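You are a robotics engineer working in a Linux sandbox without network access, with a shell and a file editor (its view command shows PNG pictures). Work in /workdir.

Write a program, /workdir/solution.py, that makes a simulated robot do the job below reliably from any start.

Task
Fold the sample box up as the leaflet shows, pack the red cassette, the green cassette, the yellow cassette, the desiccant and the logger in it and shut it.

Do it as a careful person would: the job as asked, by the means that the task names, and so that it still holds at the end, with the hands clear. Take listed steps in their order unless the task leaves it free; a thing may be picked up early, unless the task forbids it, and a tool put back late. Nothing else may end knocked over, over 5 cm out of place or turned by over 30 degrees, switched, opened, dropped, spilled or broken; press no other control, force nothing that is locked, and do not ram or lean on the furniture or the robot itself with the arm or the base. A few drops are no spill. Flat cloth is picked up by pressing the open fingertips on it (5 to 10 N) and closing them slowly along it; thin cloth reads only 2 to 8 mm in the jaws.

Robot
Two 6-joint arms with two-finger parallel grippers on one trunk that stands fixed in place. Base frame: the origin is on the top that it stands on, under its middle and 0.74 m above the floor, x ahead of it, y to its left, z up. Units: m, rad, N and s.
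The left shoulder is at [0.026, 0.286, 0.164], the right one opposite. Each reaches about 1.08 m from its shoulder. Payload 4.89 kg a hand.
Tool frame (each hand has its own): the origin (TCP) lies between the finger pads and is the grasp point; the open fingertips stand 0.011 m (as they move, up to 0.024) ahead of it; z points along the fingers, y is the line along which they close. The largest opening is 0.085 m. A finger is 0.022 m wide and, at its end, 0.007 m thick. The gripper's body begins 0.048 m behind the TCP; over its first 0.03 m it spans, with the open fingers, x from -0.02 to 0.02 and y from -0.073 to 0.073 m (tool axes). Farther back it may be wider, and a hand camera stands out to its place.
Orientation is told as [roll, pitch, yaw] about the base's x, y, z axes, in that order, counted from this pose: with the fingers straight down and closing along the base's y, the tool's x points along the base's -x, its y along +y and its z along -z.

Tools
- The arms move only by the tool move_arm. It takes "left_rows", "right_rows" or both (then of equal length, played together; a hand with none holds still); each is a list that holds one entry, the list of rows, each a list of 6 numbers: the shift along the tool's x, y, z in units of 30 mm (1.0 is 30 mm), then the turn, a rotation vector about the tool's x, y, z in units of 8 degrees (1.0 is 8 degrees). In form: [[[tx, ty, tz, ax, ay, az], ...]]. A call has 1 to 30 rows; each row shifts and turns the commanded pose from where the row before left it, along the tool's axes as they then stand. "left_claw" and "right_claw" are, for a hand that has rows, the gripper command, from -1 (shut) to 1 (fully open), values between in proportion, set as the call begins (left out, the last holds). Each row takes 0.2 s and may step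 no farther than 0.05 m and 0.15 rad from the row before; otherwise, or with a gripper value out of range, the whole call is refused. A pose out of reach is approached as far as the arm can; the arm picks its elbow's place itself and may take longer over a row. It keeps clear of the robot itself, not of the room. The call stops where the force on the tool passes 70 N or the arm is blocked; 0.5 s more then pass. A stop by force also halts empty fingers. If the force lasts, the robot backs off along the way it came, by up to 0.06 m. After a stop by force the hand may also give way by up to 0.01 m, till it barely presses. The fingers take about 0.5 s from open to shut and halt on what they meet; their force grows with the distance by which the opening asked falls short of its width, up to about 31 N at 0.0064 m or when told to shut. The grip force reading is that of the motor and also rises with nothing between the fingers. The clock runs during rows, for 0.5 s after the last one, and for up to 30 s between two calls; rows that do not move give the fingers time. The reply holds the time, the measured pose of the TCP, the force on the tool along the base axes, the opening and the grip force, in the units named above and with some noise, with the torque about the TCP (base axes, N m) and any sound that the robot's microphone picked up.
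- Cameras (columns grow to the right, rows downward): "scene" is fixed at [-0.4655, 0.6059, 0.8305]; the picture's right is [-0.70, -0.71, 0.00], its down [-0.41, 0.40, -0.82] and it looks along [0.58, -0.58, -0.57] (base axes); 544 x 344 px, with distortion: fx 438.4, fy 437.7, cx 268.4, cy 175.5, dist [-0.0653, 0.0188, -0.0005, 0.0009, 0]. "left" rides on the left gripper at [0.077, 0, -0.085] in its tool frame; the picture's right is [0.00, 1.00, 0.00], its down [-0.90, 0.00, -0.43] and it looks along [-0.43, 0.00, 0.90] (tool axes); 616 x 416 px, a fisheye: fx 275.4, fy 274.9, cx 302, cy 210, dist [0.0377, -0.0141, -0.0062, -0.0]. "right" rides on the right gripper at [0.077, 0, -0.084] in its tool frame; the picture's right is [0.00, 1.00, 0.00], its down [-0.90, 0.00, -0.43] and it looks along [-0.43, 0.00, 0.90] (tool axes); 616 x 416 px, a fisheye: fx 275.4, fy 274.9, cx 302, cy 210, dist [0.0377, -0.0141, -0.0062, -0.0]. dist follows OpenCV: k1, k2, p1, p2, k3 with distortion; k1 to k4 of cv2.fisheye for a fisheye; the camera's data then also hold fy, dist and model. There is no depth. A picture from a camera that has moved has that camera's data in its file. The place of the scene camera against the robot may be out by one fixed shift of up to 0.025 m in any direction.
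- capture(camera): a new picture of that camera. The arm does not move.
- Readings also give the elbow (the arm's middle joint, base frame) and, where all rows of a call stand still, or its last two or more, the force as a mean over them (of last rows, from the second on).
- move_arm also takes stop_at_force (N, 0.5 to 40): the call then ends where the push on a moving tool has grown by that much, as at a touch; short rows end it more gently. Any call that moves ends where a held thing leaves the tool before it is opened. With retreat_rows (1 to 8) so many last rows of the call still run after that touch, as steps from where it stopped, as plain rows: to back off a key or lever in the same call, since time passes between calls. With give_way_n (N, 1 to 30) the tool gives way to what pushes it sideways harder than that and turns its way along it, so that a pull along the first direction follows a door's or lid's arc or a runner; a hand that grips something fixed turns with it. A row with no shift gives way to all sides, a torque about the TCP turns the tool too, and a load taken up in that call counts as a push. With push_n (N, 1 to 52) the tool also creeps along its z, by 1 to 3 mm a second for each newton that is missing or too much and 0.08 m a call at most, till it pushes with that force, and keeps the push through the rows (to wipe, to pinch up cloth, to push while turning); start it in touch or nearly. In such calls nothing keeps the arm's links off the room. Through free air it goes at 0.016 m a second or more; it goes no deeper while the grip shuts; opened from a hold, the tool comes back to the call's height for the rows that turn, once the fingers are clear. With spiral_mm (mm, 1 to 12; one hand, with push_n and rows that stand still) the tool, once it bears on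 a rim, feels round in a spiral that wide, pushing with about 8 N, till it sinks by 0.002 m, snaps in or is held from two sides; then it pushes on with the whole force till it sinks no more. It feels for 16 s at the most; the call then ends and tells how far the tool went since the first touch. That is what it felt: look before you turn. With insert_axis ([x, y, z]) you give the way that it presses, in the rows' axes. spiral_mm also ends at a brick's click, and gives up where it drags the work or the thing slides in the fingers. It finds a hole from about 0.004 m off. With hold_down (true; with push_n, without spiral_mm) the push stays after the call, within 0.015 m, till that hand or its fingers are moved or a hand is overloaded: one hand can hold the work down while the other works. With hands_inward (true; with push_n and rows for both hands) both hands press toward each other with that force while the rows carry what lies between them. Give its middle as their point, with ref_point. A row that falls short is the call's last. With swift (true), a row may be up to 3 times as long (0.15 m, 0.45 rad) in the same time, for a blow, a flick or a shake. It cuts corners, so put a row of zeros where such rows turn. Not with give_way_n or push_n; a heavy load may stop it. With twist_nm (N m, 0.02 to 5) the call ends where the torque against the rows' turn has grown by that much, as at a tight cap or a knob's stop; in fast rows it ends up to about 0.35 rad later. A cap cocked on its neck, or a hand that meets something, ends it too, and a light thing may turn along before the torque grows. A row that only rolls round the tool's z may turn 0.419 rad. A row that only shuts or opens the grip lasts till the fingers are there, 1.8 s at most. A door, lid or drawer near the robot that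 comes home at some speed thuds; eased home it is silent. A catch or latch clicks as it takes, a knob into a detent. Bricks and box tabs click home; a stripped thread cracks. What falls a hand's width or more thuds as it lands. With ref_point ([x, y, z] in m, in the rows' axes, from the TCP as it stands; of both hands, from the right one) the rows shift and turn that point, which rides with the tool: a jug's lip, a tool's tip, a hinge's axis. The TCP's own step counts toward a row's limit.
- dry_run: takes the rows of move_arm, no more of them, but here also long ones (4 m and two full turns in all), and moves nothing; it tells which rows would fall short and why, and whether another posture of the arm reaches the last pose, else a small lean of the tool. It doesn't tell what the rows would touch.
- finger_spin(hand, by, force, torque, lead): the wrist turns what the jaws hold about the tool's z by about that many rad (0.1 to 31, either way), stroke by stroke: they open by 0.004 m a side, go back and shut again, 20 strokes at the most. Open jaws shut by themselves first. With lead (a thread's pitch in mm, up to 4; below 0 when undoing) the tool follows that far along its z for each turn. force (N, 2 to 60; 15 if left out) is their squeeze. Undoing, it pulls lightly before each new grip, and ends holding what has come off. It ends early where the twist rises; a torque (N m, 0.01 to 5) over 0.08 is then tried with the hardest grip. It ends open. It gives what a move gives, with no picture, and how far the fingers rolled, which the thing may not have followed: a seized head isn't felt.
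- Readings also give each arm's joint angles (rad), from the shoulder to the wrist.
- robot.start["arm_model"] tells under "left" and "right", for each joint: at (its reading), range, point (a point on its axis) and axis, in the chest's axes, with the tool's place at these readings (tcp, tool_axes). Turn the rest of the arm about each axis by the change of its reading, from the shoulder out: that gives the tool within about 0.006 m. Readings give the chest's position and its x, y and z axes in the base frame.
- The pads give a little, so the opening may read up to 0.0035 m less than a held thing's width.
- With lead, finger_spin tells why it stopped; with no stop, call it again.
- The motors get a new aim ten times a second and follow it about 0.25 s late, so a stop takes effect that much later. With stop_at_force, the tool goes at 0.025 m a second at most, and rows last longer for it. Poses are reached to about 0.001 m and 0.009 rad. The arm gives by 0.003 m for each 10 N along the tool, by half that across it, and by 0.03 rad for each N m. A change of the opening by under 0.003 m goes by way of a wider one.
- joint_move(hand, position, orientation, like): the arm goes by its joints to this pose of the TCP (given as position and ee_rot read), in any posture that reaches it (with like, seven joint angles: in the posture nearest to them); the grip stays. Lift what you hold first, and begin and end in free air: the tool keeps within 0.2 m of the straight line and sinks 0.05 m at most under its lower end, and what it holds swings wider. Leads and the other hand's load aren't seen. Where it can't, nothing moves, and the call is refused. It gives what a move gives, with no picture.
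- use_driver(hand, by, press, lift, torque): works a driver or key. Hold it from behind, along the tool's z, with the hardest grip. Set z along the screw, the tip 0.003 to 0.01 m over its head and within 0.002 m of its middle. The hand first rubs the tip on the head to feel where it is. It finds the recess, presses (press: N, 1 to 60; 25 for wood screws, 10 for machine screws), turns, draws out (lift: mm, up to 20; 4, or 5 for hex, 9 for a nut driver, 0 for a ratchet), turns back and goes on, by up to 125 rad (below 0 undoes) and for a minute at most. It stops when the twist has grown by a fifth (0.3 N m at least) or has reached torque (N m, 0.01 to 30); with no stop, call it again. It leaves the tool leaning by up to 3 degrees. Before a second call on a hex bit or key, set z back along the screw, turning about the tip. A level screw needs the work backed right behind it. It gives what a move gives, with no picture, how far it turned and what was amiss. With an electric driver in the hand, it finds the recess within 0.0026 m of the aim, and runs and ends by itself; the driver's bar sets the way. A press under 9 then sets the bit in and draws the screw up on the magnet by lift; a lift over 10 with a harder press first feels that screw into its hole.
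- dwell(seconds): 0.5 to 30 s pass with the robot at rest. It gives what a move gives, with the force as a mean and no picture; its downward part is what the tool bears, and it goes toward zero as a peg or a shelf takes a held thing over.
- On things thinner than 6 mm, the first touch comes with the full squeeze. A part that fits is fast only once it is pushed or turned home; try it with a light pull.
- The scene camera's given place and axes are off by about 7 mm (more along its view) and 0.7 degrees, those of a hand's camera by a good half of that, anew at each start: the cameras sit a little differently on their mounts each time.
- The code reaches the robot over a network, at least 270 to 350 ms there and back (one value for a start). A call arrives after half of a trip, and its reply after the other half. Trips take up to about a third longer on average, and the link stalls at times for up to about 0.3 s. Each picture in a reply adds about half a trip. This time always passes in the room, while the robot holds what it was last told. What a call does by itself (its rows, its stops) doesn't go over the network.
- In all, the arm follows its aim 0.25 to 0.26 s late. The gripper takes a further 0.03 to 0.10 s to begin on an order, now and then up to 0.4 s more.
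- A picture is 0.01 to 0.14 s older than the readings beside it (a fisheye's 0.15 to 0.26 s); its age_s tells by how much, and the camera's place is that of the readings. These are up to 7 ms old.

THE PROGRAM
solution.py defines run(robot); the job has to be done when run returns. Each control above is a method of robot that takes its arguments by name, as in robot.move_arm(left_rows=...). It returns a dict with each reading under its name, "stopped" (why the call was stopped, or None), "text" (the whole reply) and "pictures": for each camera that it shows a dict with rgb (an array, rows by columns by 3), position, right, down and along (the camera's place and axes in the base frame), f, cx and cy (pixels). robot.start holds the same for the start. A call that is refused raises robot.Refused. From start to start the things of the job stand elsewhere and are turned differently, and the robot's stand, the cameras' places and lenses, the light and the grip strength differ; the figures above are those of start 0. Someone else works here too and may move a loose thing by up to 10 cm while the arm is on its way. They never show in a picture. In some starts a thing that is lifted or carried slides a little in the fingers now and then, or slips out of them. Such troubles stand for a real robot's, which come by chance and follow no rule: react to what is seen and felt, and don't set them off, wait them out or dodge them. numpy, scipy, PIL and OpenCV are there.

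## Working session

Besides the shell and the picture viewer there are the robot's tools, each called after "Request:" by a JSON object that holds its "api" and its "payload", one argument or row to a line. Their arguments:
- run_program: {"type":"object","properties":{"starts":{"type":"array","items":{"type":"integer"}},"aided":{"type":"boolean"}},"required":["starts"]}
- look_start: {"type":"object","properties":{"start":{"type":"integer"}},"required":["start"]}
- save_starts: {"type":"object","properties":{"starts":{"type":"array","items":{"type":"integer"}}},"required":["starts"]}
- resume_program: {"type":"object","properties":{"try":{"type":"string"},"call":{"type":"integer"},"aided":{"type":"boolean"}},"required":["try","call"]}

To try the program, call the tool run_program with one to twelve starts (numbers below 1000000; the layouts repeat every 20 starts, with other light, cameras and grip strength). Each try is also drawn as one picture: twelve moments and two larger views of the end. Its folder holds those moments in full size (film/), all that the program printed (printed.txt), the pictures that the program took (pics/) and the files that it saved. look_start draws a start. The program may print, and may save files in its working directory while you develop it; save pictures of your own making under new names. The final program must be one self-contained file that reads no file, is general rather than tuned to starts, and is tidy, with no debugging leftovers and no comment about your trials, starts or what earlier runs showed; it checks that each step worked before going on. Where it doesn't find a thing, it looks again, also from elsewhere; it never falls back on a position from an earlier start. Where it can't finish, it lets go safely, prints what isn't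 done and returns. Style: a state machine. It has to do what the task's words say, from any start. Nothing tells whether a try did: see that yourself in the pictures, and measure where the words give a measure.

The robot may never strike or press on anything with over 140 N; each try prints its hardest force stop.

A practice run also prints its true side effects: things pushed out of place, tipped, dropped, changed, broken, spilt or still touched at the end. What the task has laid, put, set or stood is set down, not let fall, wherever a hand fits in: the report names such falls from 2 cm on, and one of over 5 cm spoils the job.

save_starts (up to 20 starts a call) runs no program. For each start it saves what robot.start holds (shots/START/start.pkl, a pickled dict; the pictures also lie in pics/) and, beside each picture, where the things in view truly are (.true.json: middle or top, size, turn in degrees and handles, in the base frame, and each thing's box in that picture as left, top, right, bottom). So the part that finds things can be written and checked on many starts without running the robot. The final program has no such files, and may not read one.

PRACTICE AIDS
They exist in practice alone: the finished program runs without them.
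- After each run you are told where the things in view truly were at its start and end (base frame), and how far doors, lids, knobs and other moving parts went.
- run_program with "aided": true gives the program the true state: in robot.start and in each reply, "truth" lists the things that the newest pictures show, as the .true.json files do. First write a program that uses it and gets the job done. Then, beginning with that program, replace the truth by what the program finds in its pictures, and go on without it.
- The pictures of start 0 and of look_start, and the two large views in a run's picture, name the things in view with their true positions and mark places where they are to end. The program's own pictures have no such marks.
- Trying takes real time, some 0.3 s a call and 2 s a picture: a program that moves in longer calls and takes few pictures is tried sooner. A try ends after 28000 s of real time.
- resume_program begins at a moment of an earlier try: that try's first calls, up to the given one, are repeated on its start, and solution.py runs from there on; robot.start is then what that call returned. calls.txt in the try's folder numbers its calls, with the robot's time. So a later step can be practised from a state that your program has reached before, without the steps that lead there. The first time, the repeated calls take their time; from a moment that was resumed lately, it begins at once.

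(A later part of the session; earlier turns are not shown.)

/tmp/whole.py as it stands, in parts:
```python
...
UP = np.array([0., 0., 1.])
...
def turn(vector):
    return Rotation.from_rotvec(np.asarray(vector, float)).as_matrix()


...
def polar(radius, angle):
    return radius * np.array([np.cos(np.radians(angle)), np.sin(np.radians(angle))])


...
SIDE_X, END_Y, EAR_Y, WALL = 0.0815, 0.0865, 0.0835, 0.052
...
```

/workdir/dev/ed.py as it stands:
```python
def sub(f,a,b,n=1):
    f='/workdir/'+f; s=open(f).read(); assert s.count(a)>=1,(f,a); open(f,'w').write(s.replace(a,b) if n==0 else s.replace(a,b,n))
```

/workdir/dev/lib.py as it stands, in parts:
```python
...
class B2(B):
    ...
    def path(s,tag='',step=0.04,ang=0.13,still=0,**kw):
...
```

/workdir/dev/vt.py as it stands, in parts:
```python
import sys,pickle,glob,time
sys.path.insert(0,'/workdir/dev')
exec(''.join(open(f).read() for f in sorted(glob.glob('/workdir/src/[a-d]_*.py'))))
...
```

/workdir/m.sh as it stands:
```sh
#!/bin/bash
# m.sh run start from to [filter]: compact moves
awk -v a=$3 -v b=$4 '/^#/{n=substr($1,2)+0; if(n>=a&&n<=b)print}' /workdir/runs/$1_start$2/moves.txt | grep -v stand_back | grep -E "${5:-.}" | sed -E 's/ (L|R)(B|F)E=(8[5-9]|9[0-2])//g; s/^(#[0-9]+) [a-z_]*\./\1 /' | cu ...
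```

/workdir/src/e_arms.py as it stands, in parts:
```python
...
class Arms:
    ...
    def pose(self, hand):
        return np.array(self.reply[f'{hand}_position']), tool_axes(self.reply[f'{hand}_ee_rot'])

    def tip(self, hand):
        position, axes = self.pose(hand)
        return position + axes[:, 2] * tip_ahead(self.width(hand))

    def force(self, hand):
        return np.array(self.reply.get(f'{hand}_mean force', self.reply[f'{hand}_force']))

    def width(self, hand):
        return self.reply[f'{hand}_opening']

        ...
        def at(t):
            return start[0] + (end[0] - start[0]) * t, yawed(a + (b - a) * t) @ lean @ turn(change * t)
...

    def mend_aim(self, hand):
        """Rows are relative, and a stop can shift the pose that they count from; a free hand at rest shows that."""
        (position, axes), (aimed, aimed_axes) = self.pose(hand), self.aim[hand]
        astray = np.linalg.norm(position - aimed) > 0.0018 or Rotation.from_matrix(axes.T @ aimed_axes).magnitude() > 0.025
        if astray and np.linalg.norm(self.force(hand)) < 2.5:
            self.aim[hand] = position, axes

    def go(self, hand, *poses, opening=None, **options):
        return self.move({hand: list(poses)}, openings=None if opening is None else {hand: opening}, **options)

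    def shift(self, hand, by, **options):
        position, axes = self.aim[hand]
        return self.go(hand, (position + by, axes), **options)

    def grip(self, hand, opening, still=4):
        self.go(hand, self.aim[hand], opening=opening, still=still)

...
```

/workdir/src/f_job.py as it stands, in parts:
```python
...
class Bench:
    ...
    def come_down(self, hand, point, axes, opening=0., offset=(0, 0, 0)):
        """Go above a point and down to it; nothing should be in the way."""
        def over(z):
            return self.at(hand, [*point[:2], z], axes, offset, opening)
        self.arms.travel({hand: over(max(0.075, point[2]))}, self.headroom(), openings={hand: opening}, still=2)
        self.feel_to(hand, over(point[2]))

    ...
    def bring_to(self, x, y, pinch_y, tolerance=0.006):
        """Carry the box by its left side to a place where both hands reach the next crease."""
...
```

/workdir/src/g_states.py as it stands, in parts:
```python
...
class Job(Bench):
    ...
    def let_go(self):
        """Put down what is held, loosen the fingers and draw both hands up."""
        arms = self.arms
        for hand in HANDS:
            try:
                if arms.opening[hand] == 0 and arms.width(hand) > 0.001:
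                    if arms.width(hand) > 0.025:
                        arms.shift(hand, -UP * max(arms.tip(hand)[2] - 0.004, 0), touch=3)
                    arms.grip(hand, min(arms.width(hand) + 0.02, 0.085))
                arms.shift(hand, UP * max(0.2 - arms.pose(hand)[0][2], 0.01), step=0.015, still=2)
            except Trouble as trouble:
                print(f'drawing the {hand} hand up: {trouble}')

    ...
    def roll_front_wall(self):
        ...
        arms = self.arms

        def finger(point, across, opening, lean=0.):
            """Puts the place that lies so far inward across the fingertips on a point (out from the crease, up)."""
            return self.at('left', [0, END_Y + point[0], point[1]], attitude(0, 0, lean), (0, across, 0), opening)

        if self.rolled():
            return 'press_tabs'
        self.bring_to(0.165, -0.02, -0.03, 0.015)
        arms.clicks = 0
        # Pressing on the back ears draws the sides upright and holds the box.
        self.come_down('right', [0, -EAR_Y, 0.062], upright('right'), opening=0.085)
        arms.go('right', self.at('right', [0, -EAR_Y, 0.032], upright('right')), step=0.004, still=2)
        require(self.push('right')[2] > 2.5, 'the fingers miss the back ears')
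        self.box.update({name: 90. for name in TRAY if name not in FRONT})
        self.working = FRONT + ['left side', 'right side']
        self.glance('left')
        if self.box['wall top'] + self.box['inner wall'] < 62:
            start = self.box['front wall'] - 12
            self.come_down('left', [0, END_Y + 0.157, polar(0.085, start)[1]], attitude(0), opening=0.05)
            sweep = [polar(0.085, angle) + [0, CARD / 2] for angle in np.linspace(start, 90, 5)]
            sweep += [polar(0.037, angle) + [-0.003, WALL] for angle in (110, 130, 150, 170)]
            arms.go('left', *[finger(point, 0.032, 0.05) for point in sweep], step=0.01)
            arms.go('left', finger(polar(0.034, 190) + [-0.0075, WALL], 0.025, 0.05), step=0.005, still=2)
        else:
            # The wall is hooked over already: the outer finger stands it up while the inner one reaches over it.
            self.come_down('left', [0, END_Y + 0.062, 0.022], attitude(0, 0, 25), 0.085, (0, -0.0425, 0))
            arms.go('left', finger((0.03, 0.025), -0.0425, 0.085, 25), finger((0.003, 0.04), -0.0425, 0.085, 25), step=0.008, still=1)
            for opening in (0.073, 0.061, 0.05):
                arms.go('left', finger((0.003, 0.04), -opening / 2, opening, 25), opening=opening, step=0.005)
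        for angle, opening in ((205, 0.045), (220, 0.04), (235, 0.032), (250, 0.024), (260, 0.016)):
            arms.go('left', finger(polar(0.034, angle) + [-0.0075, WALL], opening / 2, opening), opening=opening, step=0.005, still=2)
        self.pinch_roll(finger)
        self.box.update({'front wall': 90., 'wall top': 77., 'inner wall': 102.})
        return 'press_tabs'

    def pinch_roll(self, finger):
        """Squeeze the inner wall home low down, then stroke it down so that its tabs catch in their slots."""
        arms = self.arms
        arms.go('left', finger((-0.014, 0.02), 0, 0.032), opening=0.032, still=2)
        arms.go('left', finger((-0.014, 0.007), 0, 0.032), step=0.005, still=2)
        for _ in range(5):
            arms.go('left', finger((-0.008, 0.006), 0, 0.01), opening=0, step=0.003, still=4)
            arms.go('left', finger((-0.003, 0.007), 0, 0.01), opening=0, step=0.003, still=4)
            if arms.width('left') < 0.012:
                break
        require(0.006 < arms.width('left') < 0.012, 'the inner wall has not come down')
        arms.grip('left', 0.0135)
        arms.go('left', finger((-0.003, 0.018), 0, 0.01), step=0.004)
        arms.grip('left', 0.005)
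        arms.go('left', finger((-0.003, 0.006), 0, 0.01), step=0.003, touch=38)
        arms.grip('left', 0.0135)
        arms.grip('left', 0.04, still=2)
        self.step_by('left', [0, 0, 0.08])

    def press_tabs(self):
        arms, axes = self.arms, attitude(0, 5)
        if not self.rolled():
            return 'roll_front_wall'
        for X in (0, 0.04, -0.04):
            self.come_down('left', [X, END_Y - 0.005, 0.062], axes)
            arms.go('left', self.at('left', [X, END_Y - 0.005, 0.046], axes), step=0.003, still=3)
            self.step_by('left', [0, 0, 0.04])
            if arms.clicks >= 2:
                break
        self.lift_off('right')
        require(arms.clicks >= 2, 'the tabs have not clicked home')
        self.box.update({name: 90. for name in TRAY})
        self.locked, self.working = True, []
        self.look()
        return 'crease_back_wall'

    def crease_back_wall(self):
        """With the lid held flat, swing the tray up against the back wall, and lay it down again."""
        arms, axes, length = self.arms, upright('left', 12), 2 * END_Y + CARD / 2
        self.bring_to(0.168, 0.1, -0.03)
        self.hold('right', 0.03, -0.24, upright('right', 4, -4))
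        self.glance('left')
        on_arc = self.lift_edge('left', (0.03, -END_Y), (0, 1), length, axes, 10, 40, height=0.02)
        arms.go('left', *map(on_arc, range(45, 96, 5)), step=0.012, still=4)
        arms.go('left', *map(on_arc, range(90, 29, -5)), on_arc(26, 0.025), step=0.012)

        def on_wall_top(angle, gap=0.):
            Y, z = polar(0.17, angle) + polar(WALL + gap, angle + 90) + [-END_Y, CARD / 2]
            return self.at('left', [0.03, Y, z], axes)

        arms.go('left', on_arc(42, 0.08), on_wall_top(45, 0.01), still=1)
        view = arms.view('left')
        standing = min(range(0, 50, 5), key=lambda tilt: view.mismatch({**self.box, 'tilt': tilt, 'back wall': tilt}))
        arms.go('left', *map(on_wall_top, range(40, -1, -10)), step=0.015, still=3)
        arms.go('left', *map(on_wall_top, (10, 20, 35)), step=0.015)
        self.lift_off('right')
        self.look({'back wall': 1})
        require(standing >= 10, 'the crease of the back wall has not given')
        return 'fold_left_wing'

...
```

View /workdir/runs/069_start31/film.png

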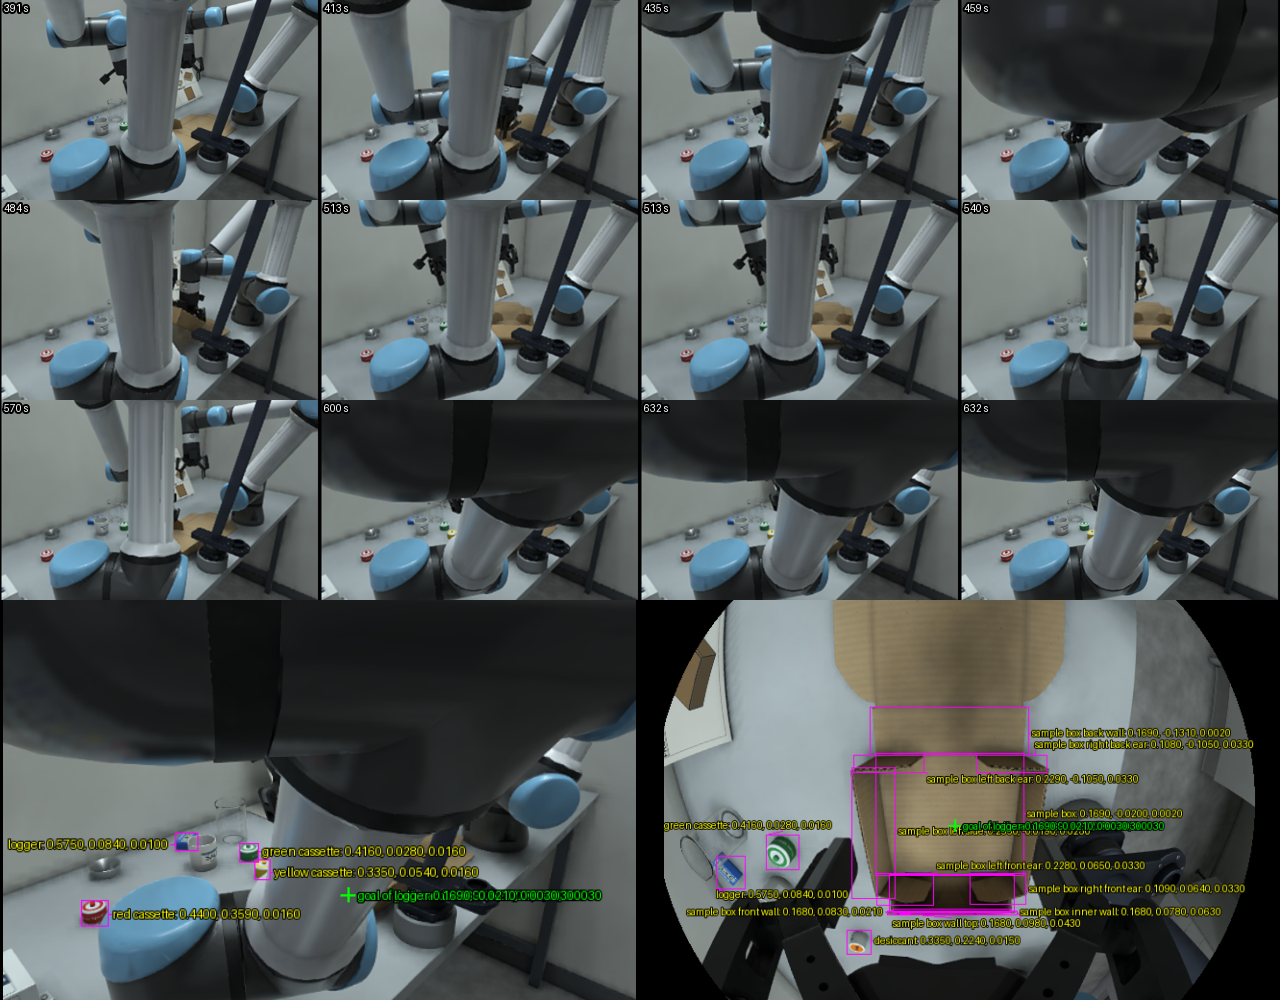

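```bash
cd /workdir; cat > /tmp/e2.py <<'E'
import sys; sys.path.insert(0,'/workdir/dev')
from ed import sub
A,F,G,D='src/e_arms.py','src/f_job.py','src/g_states.py','src/d_items.py'
s=open('/workdir/'+A).read()
i=s.index("    def mend_aim"); j=s.index("    def go(")
s=s[:i]+'''    def mend_aim(self, hand):
        """Rows are relative, so the pose that they count from can stray; a free hand at rest shows by how much."""
        (position, axes), (aimed, aimed_axes) = self.pose(hand), self.aim[hand]
        if np.linalg.norm(self.force(hand)) < 2.2:
            share = np.clip(np.linalg.norm(position - aimed) / 0.003, 0.35, 0.9)
            astray = Rotation.from_matrix(aimed_axes.T @ axes).as_rotvec()
            self.aim[hand] = aimed + share * (position - aimed), aimed_axes @ turn(0.25 * astray)

'''+s[j:]
open('/workdir/'+A,'w').write(s)
sub(G,"""                if arms.opening[hand] == 0 and arms.width(hand) > 0.001:
                    if arms.width(hand) > 0.025:
                        arms.shift(hand, -UP * max(arms.tip(hand)[2] - 0.004, 0), touch=3)
                    arms.grip(hand, min(arms.width(hand) + 0.02, 0.085))
""","""                if arms.opening[hand] == 0 and arms.width(hand) > 0.025:
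                    arms.shift(hand, -UP * max(arms.tip(hand)[2] - 0.004, 0), touch=3)
                if 0.001 < arms.width(hand) < 0.08:
                    arms.grip(hand, min(max(arms.width(hand) + 0.02, 0.05), 0.085))
""")
sub(G,"""        self.bring_to(0.165, -0.02, -0.03, 0.015)
        arms.clicks = 0
""","""        hooked = self.box['wall top'] + self.box['inner wall'] > 62
        self.bring_to(*((0.175, -0.065) if hooked else (0.165, -0.02)), -0.03, 0.015)
        arms.clicks = 0
""")
sub(G,"""        if self.box['wall top'] + self.box['inner wall'] < 62:
            start""","""        if not hooked:
            start""")
E
python /tmp/e2.py; python dev/mock.py | tail -1; grep -n "#195\|#196\|#197" runs/069_start31/calls.txt | head -3;  sed -n '190,199p' runs/069_start31/calls.txt | cut -c1-100
```

```text
421 1014.8000000000005
190 473.0 s move_arm
191 474.5 s move_arm
192 475.8 s move_arm
193 477.4 s move_arm
194 478.5 s move_arm
195 480.0 s move_arm
196 483.5 s move_arm
197 487.1 s move_arm
198 490.2 s move_arm
199 493.2 s move_arm
```

Request:
{"api": "resume_program", "payload": {
  "try": "065_start31",
  "call": 160,
  "aided": true
}}

```text
start 31: the program ran to its end; ended at 862 s after 189 calls; force stops 0; side effects: none; picture: runs/070_start31/film.png
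truly, at the start (base frame, m): sample box middle [0.149, -0.244, 0.002], turned -163.0 degrees; red cassette middle [0.44, 0.359, 0.016], turned -123.0 degrees; sample box inside top [0.149, -0.246, 0.003], turned -163.0 degrees; green cassette middle [0.416, 0.028, 0.016], turned -44.0 degrees; yellow cassette middle [0.335, 0.054, 0.016], turned -41.0 degrees; desiccant middle [0.335, 0.224, 0.015], turned 68.0 degrees; logger middle [0.575, 0.084, 0.01], turned 126.0 degrees; salt pot middle [0.459, 0.115, 0.03], turned -79.0 degrees; leaflet middle [0.48, -0.339, 0.133], turned -89.0 degrees; weighing dish middle [0.579, 0.275, 0.012], turned -95.0 degrees; spare beaker middle [0.518, -0.005, 0.048], turned -93.0 degrees; sample box left back ear middle [0.283, -0.32, 0.002], turned to 0.0 degrees (shut 90.0, open 0.0); sample box left side middle [0.251, -0.213, 0.002], turned to 0.0 degrees (shut 90.0, open 0.0); sample box left lid wing middle [0.306, -0.428, 0.002], turned to 0.0 degrees (shut 90.0, open 0.0); sample box left front ear middle [0.218, -0.106, 0.002], turned to -0.0 degrees (shut 90.0, open 0.0)
truly, at the end (base frame, m): sample box middle [0.14, 0.111, 0.002], turned -180.0 degrees; red cassette middle [0.44, 0.359, 0.016], turned -123.0 degrees; sample box inside top [0.14, 0.11, 0.003], turned -180.0 degrees; green cassette middle [0.416, 0.028, 0.016], turned -44.0 degrees; yellow cassette middle [0.335, 0.054, 0.016], turned -41.0 degrees; desiccant middle [0.335, 0.224, 0.015], turned 68.0 degrees; logger middle [0.575, 0.084, 0.01], turned 126.0 degrees; sample box left lid wing middle [0.217, -0.11, 0.024], turned to 93.0 degrees (shut 90.0, open 0.0); sample box wall top middle [0.139, 0.195, 0.052], turned to 85.1 degrees (shut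 90.0, open 0.0); sample box left side middle [0.221, 0.112, 0.027], turned to 89.4 degrees (shut 90.0, open 0.0); sample box inner wall middle [0.139, 0.191, 0.027], turned to 94.1 degrees (shut 90.0, open 0.0); sample box front wall middle [0.139, 0.198, 0.027], turned to 89.4 degrees (shut 90.0, open 0.0); sample box left back ear middle [0.194, 0.027, 0.027], turned to 86.8 degrees (shut 90.0, open 0.0); sample box lid middle [0.141, -0.107, 0.004], turned to -1.1 degrees (shut 90.0, open 0.0); sample box back wall middle [0.14, 0.0, 0.002], turned to 1.9 degrees (shut 90.0, open 0.0); sample box lid flap middle [0.142, -0.209, 0.006], turned to 0.3 degrees (shut 90.0, open 0.0)
truly, parts that move: sample box left back ear turns from 90 (shut) to 0 (open) degrees: 0 at the start, 0 to 113.9 on the way, 86.8 at the end; sample box left side turns from 90 (shut) to 0 (open) degrees: 0 at the start, 0 to 92 on the way, 89.4 at the end; sample box left lid wing turns from 90 (shut) to 0 (open) degrees: 0 at the start, 0 to 157.9 on the way, 93 at the end; sample box left front ear turns from 90 (shut) to 0 (open) degrees: -0 at the start, -0 to 101.6 on the way, 89.6 at the end; sample box front wall turns from 90 (shut) to 0 (open) degrees: 0.1 at the start, 0.1 to 90.5 on the way, 89.4 at the end; sample box wall top turns from 90 (shut) to 0 (open) degrees: 0.3 at the start, 0.3 to 97.9 on the way, 85.1 at the end; sample box lid turns from 90 (shut) to 0 (open) degrees: -0.4 at the start, -1.1 to 3.8 on the way, -1.1 at the end; sample box inner wall turns from 90 (shut) to 0 (open) degrees: -0 at the start, -0 to 110.4 on the way, 94.1 at the end
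roll_front_wall: forced
press_tabs: the tabs have not clicked home
```

```bash
cd /workdir; cat runs/070_start31/log.txt | cut -c1-220; ./m.sh 070 31 194 300 "roll|pinch|press|let_go|crease|lift_edge" 150
```

```text
== raise_front_wall #160 t=392 LBE=88 LFE=88 LS=68 RFE=89
  #164 glance (171,-18,0) err 0.3 -0.4 0.8 
  #180 read_box (171,-17,1) err 0.2 -0.5 -0.4 
== roll_front_wall #180 t=445 FW=44 IW=4 LBE=88 LFE=88 LS=68 RFE=89 WT=23
  #184 glance (171,-17,1) err -0.9 -1.3 -0.4 
!! TROUBLE roll_front_wall #193 forced
  #201 read_box (171,-17,1) err 0.2 -0.2 -0.1  WT=82/56 IW=-0/32 LS=89/76
== roll_front_wall #201 t=495 FW=50 IW=32 LBE=86 LFE=88 LS=76 RFE=89 WT=56
  #212 read_box (174,-67,0) err 0.4 0.2 0.4  WT=82/56 IW=0/32 LS=89/76
  #216 glance (174,-67,0) err -0.2 0.6 0.7  IW=-0/32
== press_tabs #238 t=576 FW=90 IW=108 LBE=88 LFE=90 LS=92 RBE=89 RFE=90 WT=71
!! TROUBLE press_tabs #251 the tabs have not clicked home
  #258 read_box (173,-67,0) err -0.8 -2.0 0.5 BIG
== press_tabs #258 t=615 FW=90 IW=106 LBE=86 LS=92 WT=73
  #261 press_tabs heard: click, click
  #268 read_box (173,-67,0) err -0.6 -1.7 0.2 
== crease_back_wall #268 t=635 FW=89 IW=94 LBE=86 LS=89 WT=85
  #278 read_box (170,100,0) err -0.7 -1.3 0.5 
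  #282 glance (170,100,0) err -0.5 -1.9 0.4 
  #299 read_box (170,100,0) err -0.3 -1.5 0.5 
== fold_left_wing #299 t=720 FW=89 IW=94 LBE=87 LS=89 WT=85
  #309 read_box (138,111,0) err -0.7 -2.2 0.8 BIG
  #313 glance (138,111,0) err -1.2 -3.4 0.9 BIG
  #329 read_box (137,111,0) err -0.6 -2.0 0.4 BIG LW=107/93
== fold_right_wing #329 t=801 BW=1 FW=89 IW=94 LBE=87 LS=90 LW=93 LID=-1 WT=85
  #334 glance (137,111,0) err -0.2 0.5 0.2  LW=107/93
  #349 read_box (140,111,0) err -1.3 -2.0 0.5 BIG LW=107/93
END #349 BW=2 FW=89 IW=94 LBE=87 LS=89 LW=93 LID=-1 WT=85 cpu 4
#194 let_go l 0.7 78.3 23.5 F 1 -1 1 o49.9  | B(171,-17,1) FW=88 IW=44 LS=92 WT=92
#195 let_go l 0.5 79.9 176.6 F 0 0 1 o49.6  | B(171,-17,1) IW=32 LS=92 RS=92 WT=56
#196 let_go r 0.2 -84.6 185.5 F 0 -1 0 o85.4  | B(171,-17,1) FW=50 IW=32 LS=76 WT=56
#205 bring_to l 81.6 -28.5 27.9 F -1 1 0 o2.7  | B(170,-18,1) FW=50 IW=32 LS=90 RS=74 WT=56
#207 bring_to l 82.5 -27.9 30.2 F 0 0 0 o45.2  | B(174,-67,0) FW=50 IW=32 LS=76 RS=74 WT=56
#213 come_down r 0.3 -83.4 74.7 F 0 -1 0 o85.4  | B(174,-67,0) IW=32 LS=76 RS=74 WT=56
#215 roll_front_wall r 3.6 -83.6 38.1 F 0 0 17 o87.4  | B(174,-67,0) IW=32 LS=92 RS=92
#217 come_down l -2.9 110.6 94.5 F 0 0 0 o85.0  | B(174,-67,0) FW=50 IW=32 LS=92 WT=56
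#219 roll_front_wall l -0.1 52.3 55.9 F -1 2 -1 o85.1  | B(174,-67,0,t1) BW=1 FW=84 IW=32 RS=92 WT=56
#220 roll_front_wall l 0.3 57.2 54.2 F 0 2 -1 o73.8  | B(174,-68,0,t1) BW=1 FW=83 IW=32 LS=92 WT=56
#221 roll_front_wall l -0.2 64.3 51.8 F 0 2 -2 o61.6  | B(174,-70,0,t1) FW=82 IW=32 LS=92 RBE=93 WT=56
#222 roll_front_wall l 0.5 70.2 49.5 F 1 2 1 o49.6  | B(174,-70,0) FW=83 IW=32 LS=92 RBE=93 WT=60
#223 roll_front_wall l 0.3 73.7 37.8 F 0 0 1 o45.3  | B(174,-70,0) FW=83 IW=47 LS=92 RBE=93 WT=75
#224 roll_front_wall l 0.1 75.4 32.3 F 1 -2 4 o40.5  | B(174,-70,0) FW=84 IW=57 LS=92 RBE=93 WT=74
#225 roll_front_wall l -0.1 77.7 25.5 F 1 -2 3 o32.7  | B(174,-70,0) FW=87 IW=70 LS=92 RBE=93 WT=76
#226 roll_front_wall l -0.3 80.6 21.3 F 0 -3 2 o24.0  | B(174,-69,0) FW=88 IW=80 LS=92 WT=80
#227 roll_front_wall l 0.0 80.6 19.8 F 0 -5 4 o16.7  | B(174,-69,0) FW=89 IW=86 LS=92 WT=81
#228 pinch_roll l -0.4 74.5 19.1 F -1 -1 1 o32.1  | B(174,-69,0) FW=89 IW=66 RS=92 WT=81
#229 pinch_roll l -0.2 73.1 7.0 F 1 -1 0 o32.1  | B(174,-68,0) FW=89 IW=72 LS=92 WT=82
#230 pinch_roll l 0.3 83.3 5.4 F 0 -2 0 o9.2  | B(173,-72,0) FW=90 IW=110 LBE=95 LS=92 RBE=96 WT=70
#231 pinch_roll l 0.4 83.6 6.0 F 1 -5 1 o9.2  | B(173,-67,0,t1) FW=90 IW=110 LS=92 WT=70
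#232 pinch_roll l 0.1 84.3 6.2 F 0 1 0 o13.9  | B(173,-67,0) FW=90 IW=109 LS=92 WT=70
#233 pinch_roll l 0.4 83.8 19.1 F 1 1 0 o13.9  | B(173,-67,0) FW=90 IW=109 LS=92 WT=70
#234 pinch_roll l 0.4 83.8 19.0 F 1 0 0 o9.5  | B(173,-67,0) FW=90 IW=110 LS=92 WT=70
#235 pinch_roll l 0.9 83.7 14.7 F -2 2 24 o9.5  | B(173,-67,0) FW=90 IW=109 LS=92 WT=71
#236 pinch_roll l 1.0 83.8 14.1 F 0 0 0 o13.7  | B(173,-67,0) FW=90 IW=108 LS=92 WT=71
#237 pinch_roll l 1.0 83.8 16.1 F 0 0 0 o40.8  | B(173,-67,0) FW=90 IW=108 LS=92 WT=71
#238 pinch_roll l -1.2 84.4 86.6 F 0 -1 0 o40.8  | B(173,-67,0) FW=90 IW=108 LS=92 WT=71
#239 come_down l -0.2 82.4 66.5 F 0 0 0 o0.1  | B(173,-67,0) FW=90 IW=107 LS=92 WT=71
#241 press_tabs l -0.7 82.8 54.7 F -5 6 25 o0.1  | B(173,-67,0) FW=90 IW=105 LS=92 WT=74
#242 press_tabs l -1.3 83.9 85.7 F 0 -1 -1 o0.1  | B(173,-67,0) FW=90 IW=106 LS=92 WT=73
#243 come_down l 38.8 83.9 75.8 F 0 0 0 o0.1  | B(173,-67,0) FW=90 IW=106 LS=92 WT=73
#245 press_tabs l 39.1 82.3 54.5 F -6 7 29 o0.1  | B(173,-67,0) FW=90 IW=105 LS=92 WT=74
#246 press_tabs l 40.0 81.5 84.7 F 0 0 0 o0.1  | B(173,-67,0) FW=90 IW=106 LS=92 RS=92 WT=73
#247 come_down l -40.4 80.2 73.3 F 0 0 0 o0.1  | B(173,-67,0) FW=90 IW=106 LS=92 WT=73
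#249 press_tabs l -40.9 81.2 54.4 F -4 5 22 o0.1  | B(173,-67,0) FW=90 IW=106 RS=92 WT=73
#250 press_tabs l -39.5 82.9 85.2 F 0 0 0 o0.1  | B(173,-67,0) FW=90 IW=106 LS=92 RS=92 WT=73
#251 lift_off r 3.0 -84.4 52.6 F 0 0 0 o85.3  | B(173,-67,0) FW=90 IW=106 LS=92 WT=73
#252 let_go l -42.0 81.5 175.5 F 0 0 0 o0.1  | B(173,-67,0) IW=106 LS=92 RS=91 WT=73
#253 let_go r 3.1 -84.7 187.7 F 0 -1 0 o85.3  | B(173,-67,0) FW=90 IW=106 RS=91 WT=73
#259 come_down l -1.6 80.1 75.3 F 0 0 -1 o0.0  | B(173,-67,0) FW=90 IW=106 LS=92 RS=91 WT=73
#261 press_tabs l -0.7 78.6 53.4 F -2 -1 18 o0.0 heard: click, click | B(173,-67,0) FW=90 IW=94 LS=89 RS=89 WT=85
#262 press_tabs l -2.6 80.7 86.2 F 0 1 0 o0.0  | B(173,-67,0) FW=89 IW=94 LS=89 RS=89 WT=85
#263 lift_off r 95.6 -192.5 209.7 F 1 0 -1 o85.3  | B(173,-67,0) FW=89 IW=94 LS=89 RS=89 WT=85
#271 bring_to l 81.2 -30.7 27.1 F 0 0 -1 o2.9  | B(171,-67,0) FW=89 IW=94 LS=90 RS=89 WT=85
#273 bring_to l 81.4 -30.4 30.5 F 1 0 0 o44.9  | B(170,100,0) FW=89 IW=94 LS=90 RS=89 WT=85
#281 hold r 31.7 -240.8 2.4 F -7 -2 33 o0.0  | B(170,100,0) LS=90 WT=85
#283 come_down l 21.6 104.4 75.3 F 0 0 1 o0.0  | B(170,100,0) FW=89 IW=94 LS=90 WT=85
#285 lift_edge l 21.6 103.6 20.7 F 0 0 0 o0.0  | B(170,101,0) FW=89 IW=94 LS=90 WT=85
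#286 lift_edge l 21.4 98.5 22.3 F 0 16 2 o0.0  | B(170,100,0) FW=90 IW=94 LS=90 WT=85
#287 lift_edge l 22.1 64.0 130.1 F -5 10 10 o0.0  | B(170,79,0,t41) BW=41 FW=90 IW=94 LS=90 WT=85
#288 crease_back_wall l 22.6 -17.0 178.0 F -4 2 18 o0.0  | B(170,5,0,t95) FW=90 IW=94 LBE=114 LS=89 LID=4 WT=85
#289 crease_back_wall l 20.0 102.5 106.8 F 0 0 0 o0.0  | B(170,88,0,t30) BW=30 FW=89 IW=94 LS=89 WT=85
#290 crease_back_wall l 26.7 1.0 165.6 F -1 0 1 o0.0  | B(170,88,0,t30) BW=30 FW=89 IW=94 LS=89 WT=85
#292 crease_back_wall l 28.1 82.0 54.0 F 1 0 1 o0.0  | B(170,100,0) FW=89 IW=94 LS=89 WT=85
#293 crease_back_wall l 29.6 20.6 140.6 F 1 0 0 o0.0  | B(170,100,0) FW=89 IW=94 LS=89 WT=85
#294 lift_off r 30.9 -241.2 12.0 F 1 0 0 o0.0  | B(170,100,0) FW=89 IW=94 LS=89 WT=85
```

```bash
cd /workdir; cat > /tmp/e3.py <<'E'
import sys; sys.path.insert(0,'/workdir/dev')
from ed import sub
A,F,G,D='src/e_arms.py','src/f_job.py','src/g_states.py','src/d_items.py'
sub(G,"""        for X in (0, 0.04, -0.04):
            self.come_down('left', [X, END_Y - 0.005, 0.062], axes)
            arms.go('left', self.at('left', [X, END_Y - 0.005, 0.046], axes), step=0.003, still=3)""","""        for X, Y, z in ((0, 0.079, 0.046), (0.03, 0.077, 0.043), (-0.03, 0.077, 0.043), (0, 0.08, 0.041)):
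            self.come_down('left', [X, Y, 0.062], axes)
            arms.go('left', self.at('left', [X, Y, z], axes), step=0.003, still=3)""")
sub(G,"""        for angle, opening in ((205, 0.045), (220, 0.04), (235, 0.032), (250, 0.024), (260, 0.016)):
            arms.go('left', finger(polar(0.034, angle) +""","""        for radius, angle, opening in ((0.034, 205, 0.045), (0.036, 220, 0.041), (0.038, 235, 0.034), (0.04, 250, 0.026), (0.041, 260, 0.018)):
            arms.go('left', finger(polar(radius, angle) +""")
sub(G,"finger(polar(0.034, 190) + [-0.0075, WALL]","finger(polar(0.032, 190) + [-0.0075, WALL]")
sub(G,"for angle in (110, 130, 150, 170)]","for angle in (110, 130, 150, 170)]")
sub(G,"arms.go('left', finger((-0.014, 0.02), 0, 0.032), opening=0.032, still=2)","arms.go('left', finger((-0.014, 0.015), 0, 0.032), opening=0.032, still=2)")
sub(G,"arms.grip('left', 0.005)\n","arms.grip('left', 0.0072)\n")
sub(G,"*map(on_arc, range(45, 96, 5))","*map(on_arc, np.linspace(45, 93, 10))")
E
python /tmp/e3.py; python dev/mock.py | tail -1
cat > solution.py <<'E'
import sys; sys.path.insert(0,'/workdir/dev')
def run(robot):
    import harness
    harness.dev(robot)
E
```

```text
421 1013.8000000000005
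```

Request:
{"api": "run_program", "payload": {
  "starts": [21,25,26,30,34,35,37,38,47,48,42,52],
  "aided": true
}}

```text
start 21: the program ran to its end; ended at 1044 s after 479 calls; force stops 0; side effects: none; picture: runs/071_start21/film.png
truly, at the start (base frame, m): sample box middle [0.104, -0.228, 0.002], turned -178.0 degrees; red cassette middle [0.287, 0.042, 0.016], turned 123.0 degrees; sample box inside top [0.104, -0.23, 0.003], turned -178.0 degrees; green cassette middle [0.532, 0.114, 0.016], turned -6.0 degrees; yellow cassette middle [0.54, 0.029, 0.016], turned 153.0 degrees; desiccant middle [0.445, 0.213, 0.015], turned -14.0 degrees; logger middle [0.331, 0.227, 0.01], turned -66.0 degrees; weighing dish middle [0.529, 0.225, 0.012], turned -95.0 degrees; salt pot middle [0.409, 0.065, 0.03], turned -79.0 degrees; spare beaker middle [0.468, -0.055, 0.048], turned -93.0 degrees; leaflet middle [0.391, -0.446, 0.133], turned -92.0 degrees; sample box left side middle [0.211, -0.224, 0.002], turned to 0.0 degrees (shut 90.0, open 0.0); sample box left front ear middle [0.206, -0.112, 0.002], turned to -0.0 degrees (shut 90.0, open 0.0)
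truly, at the end (base frame, m): sample box middle [0.168, -0.06, 0.002], turned -180.0 degrees; red cassette middle [0.33, 0.324, 0.016], turned 124.0 degrees; sample box inside top [0.168, -0.061, 0.003], turned -180.0 degrees; green cassette middle [0.532, 0.114, 0.016], turned -6.0 degrees; yellow cassette middle [0.54, 0.029, 0.016], turned 153.0 degrees; desiccant middle [0.445, 0.213, 0.015], turned -14.0 degrees; logger middle [0.331, 0.227, 0.01], turned -66.0 degrees; sample box inner wall middle [0.168, 0.034, 0.055], turned to 59.6 degrees (shut 90.0, open 0.0); sample box wall top middle [0.168, 0.058, 0.044], turned to 49.7 degrees (shut 90.0, open 0.0); sample box left front ear middle [0.225, 0.025, 0.032], turned to 86.5 degrees (shut 90.0, open 0.0); sample box left back ear middle [0.227, -0.148, 0.031], turned to 79.9 degrees (shut 90.0, open 0.0); sample box right front ear middle [0.11, 0.025, 0.031], turned to 86.1 degrees (shut 90.0, open 0.0); sample box right back ear middle [0.109, -0.148, 0.031], turned to 79.3 degrees (shut 90.0, open 0.0); sample box front wall middle [0.168, 0.043, 0.021], turned to 51.0 degrees (shut 90.0, open 0.0); sample box back wall middle [0.168, -0.171, 0.002], turned to 0.0 degrees (shut 90.0, open 0.0); sample box left side middle [0.254, -0.06, 0.026], turned to 79.3 degrees (shut 90.0, open 0.0)
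truly, parts that move: sample box left side turns from 90 (shut) to 0 (open) degrees: 0 at the start, 0 to 131.8 on the way, 79.3 at the end; sample box left front ear turns from 90 (shut) to 0 (open) degrees: -0 at the start, -0 to 159.3 on the way, 86.5 at the end; sample box front wall turns from 90 (shut) to 0 (open) degrees: -0 at the start, -0 to 90.6 on the way, 51 at the end; sample box wall top turns from 90 (shut) to 0 (open) degrees: -0 at the start, -0 to 98.2 on the way, 49.7 at the end; sample box inner wall turns from 90 (shut) to 0 (open) degrees: 0 at the start, 0 to 111.7 on the way, 59.6 at the end; sample box left back ear turns from 90 (shut) to 0 (open) degrees: 0 at the start, 0 to 162.9 on the way, 79.9 at the end; sample box right side turns from 90 (shut) to 0 (open) degrees: 0 at the start, 0 to 127.5 on the way, 80.4 at the end; sample box back wall turns from 90 (shut) to 0 (open) degrees: -0 at the start, -0 to 4.9 on the way, 0 at the end
press_tabs: the tabs have not clicked home
press_tabs: the tabs have not clicked home
press_tabs: the tabs have not clicked home
press_tabs: the tabs have not clicked home
press_tabs: the tabs have not clicked home
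Not done: press tabs and what follows it.

start 25: the program ran to its end; ended at 1314 s after 584 calls; force stops 0; side effects: none; picture: runs/071_start25/film.png
truly, at the start (base frame, m): sample box middle [0.081, -0.169, 0.002], turned -168.0 degrees; red cassette middle [0.284, -0.01, 0.016], turned -62.0 degrees; green cassette middle [0.214, 0.284, 0.016], turned 166.0 degrees; yellow cassette middle [0.249, 0.138, 0.016], turned 109.0 degrees; desiccant middle [0.325, 0.304, 0.015], turned 77.0 degrees; logger middle [0.456, 0.255, 0.01], turned 86.0 degrees; spare beaker middle [0.468, 0.045, 0.048], turned -93.0 degrees; salt pot middle [0.409, 0.165, 0.03], turned -79.0 degrees; weighing dish middle [0.529, 0.325, 0.012], turned -95.0 degrees; sample box left front ear middle [0.162, -0.037, 0.002], turned to -0.0 degrees (shut 90.0, open 0.0); leaflet middle [0.404, -0.357, 0.133], turned -96.0 degrees; sample box left side middle [0.186, -0.147, 0.002], turned to 0.0 degrees (shut 90.0, open 0.0)
truly, at the end (base frame, m): sample box middle [0.174, 0.101, 0.002], turned -179.0 degrees; red cassette middle [0.132, 0.068, 0.019], turned -168.0 degrees; sample box inside top [0.174, 0.099, 0.003], turned -179.0 degrees; green cassette middle [0.173, 0.048, 0.019], turned 13.0 degrees; yellow cassette middle [0.218, 0.069, 0.019], turned 6.0 degrees; desiccant middle [0.291, 0.304, 0.015], turned -73.0 degrees; logger middle [0.456, 0.255, 0.01], turned 86.0 degrees; spare beaker middle [0.468, 0.045, 0.048], turned -93.0 degrees; salt pot middle [0.409, 0.165, 0.03], turned -79.0 degrees; sample box left side middle [0.256, 0.102, 0.027], turned to 90.0 degrees (shut 90.0, open 0.0); leaflet middle [0.404, -0.357, 0.133], turned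 -96.0 degrees; weighing dish middle [0.529, 0.325, 0.012], turned -95.0 degrees; sample box left back ear middle [0.228, 0.017, 0.027], turned to 87.0 degrees (shut 90.0, open 0.0); sample box wall top middle [0.173, 0.185, 0.051], turned to 93.5 degrees (shut 90.0, open 0.0); sample box inner wall middle [0.174, 0.181, 0.026], turned to 85.6 degrees (shut 90.0, open 0.0); sample box front wall middle [0.173, 0.188, 0.027], turned to 89.5 degrees (shut 90.0, open 0.0)
truly, parts that move: sample box left front ear turns from 90 (shut) to 0 (open) degrees: -0 at the start, -0 to 163 on the way, 89.6 at the end; sample box left side turns from 90 (shut) to 0 (open) degrees: 0 at the start, 0 to 129.5 on the way, 90 at the end; sample box left back ear turns from 90 (shut) to 0 (open) degrees: 0 at the start, 0 to 162.4 on the way, 87 at the end; sample box back wall turns from 90 (shut) to 0 (open) degrees: -0 at the start, -0.3 to 3.2 on the way, 3.2 at the end; sample box front wall turns from 90 (shut) to 0 (open) degrees: -0 at the start, -0 to 90.5 on the way, 89.5 at the end; sample box left lid wing turns from 90 (shut) to 0 (open) degrees: 0 at the start, 0 to 155.5 on the way, 91.3 at the end; sample box wall top turns from 90 (shut) to 0 (open) degrees: -0 at the start, -0 to 98.3 on the way, 93.5 at the end; sample box inner wall turns from 90 (shut) to 0 (open) degrees: 0 at the start, 0 to 108.8 on the way, 85.6 at the end
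pack: stopped in row 12 (left hand): the held thing left the tool; the commanded pose is now the measured one
pack: the desiccant is not to be seen
pack: the desiccant is not to be seen
pack: the desiccant is not to be seen
pack: the desiccant is not to be seen
Not done: pack and what follows it.

start 26: the program ran to its end; ended at 1119 s after 470 calls; force stops 0; side effects: none; picture: runs/071_start26/film.png
truly, at the start (base frame, m): sample box middle [0.204, -0.178, 0.002], turned 179.0 degrees; red cassette middle [0.38, -0.075, 0.016], turned 38.0 degrees; sample box inside top [0.204, -0.18, 0.003], turned 179.0 degrees; green cassette middle [0.573, 0.102, 0.016], turned 92.0 degrees; yellow cassette middle [0.341, 0.034, 0.016], turned 37.0 degrees; desiccant middle [0.226, 0.145, 0.015], turned -10.0 degrees; logger middle [0.345, 0.146, 0.01], turned 6.0 degrees; leaflet middle [0.511, -0.349, 0.133], turned -84.0 degrees; salt pot middle [0.459, 0.115, 0.03], turned -79.0 degrees; spare beaker middle [0.518, -0.005, 0.048], turned -93.0 degrees; weighing dish middle [0.579, 0.275, 0.012], turned -95.0 degrees; sample box left side middle [0.311, -0.181, 0.002], turned to 0.0 degrees (shut 90.0, open 0.0); sample box left back ear middle [0.308, -0.292, 0.002], turned to 0.0 degrees (shut 90.0, open 0.0); sample box left front ear middle [0.313, -0.068, 0.002], turned to -0.0 degrees (shut 90.0, open 0.0); sample box left lid wing middle [0.296, -0.402, 0.002], turned to 0.0 degrees (shut 90.0, open 0.0); sample box back wall middle [0.202, -0.29, 0.002], turned to -0.0 degrees (shut 90.0, open 0.0)
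truly, at the end (base frame, m): sample box wall top middle [0.174, 0.186, 0.052], turned to 91.0 degrees (shut 90.0, open 0.0); sample box lid middle [0.174, 0.095, 0.051], turned to 92.9 degrees (shut 90.0, open 0.0); sample box lid flap middle [0.174, 0.178, 0.03], turned to 86.7 degrees (shut 90.0, open 0.0); sample box left lid wing middle [0.251, 0.098, 0.031], turned to 92.0 degrees (shut 90.0, open 0.0); sample box front wall middle [0.174, 0.189, 0.027], turned to 89.4 degrees (shut 90.0, open 0.0); sample box inner wall middle [0.174, 0.182, 0.027], turned to 88.2 degrees (shut 90.0, open 0.0); sample box left side middle [0.256, 0.102, 0.027], turned to 89.5 degrees (shut 90.0, open 0.0); sample box back wall middle [0.174, 0.015, 0.027], turned to 87.5 degrees (shut 90.0, open 0.0); sample box right lid wing middle [0.098, 0.098, 0.031], turned to 91.9 degrees (shut 90.0, open 0.0); sample box right side middle [0.093, 0.102, 0.027], turned to 90.0 degrees (shut 90.0, open 0.0); salt pot middle [0.459, 0.115, 0.03], turned -79.0 degrees; spare beaker middle [0.518, -0.005, 0.048], turned -93.0 degrees; leaflet middle [0.511, -0.349, 0.133], turned -84.0 degrees; weighing dish middle [0.579, 0.275, 0.012], turned -95.0 degrees
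truly, parts that move: sample box left side turns from 90 (shut) to 0 (open) degrees: 0 at the start, 0 to 130.2 on the way, 89.5 at the end; sample box left back ear turns from 90 (shut) to 0 (open) degrees: 0 at the start, 0 to 164 on the way, 89.4 at the end; sample box left front ear turns from 90 (shut) to 0 (open) degrees: -0 at the start, -0 to 164.3 on the way, 89.6 at the end; sample box left lid wing turns from 90 (shut) to 0 (open) degrees: 0 at the start, 0 to 157.4 on the way, 92 at the end; sample box back wall turns from 90 (shut) to 0 (open) degrees: -0 at the start, -0.3 to 90.5 on the way, 87.5 at the end; sample box front wall turns from 90 (shut) to 0 (open) degrees: -0 at the start, -0 to 90.5 on the way, 89.4 at the end; sample box wall top turns from 90 (shut) to 0 (open) degrees: -0 at the start, -0 to 98.6 on the way, 91 at the end; sample box inner wall turns from 90 (shut) to 0 (open) degrees: 0 at the start, 0 to 110 on the way, 88.2 at the end
The box is folded, packed and shut.

start 30: the program ran to its end; ended at 1270 s after 538 calls; force stops 0; side effects: none; picture: runs/071_start30/film.png
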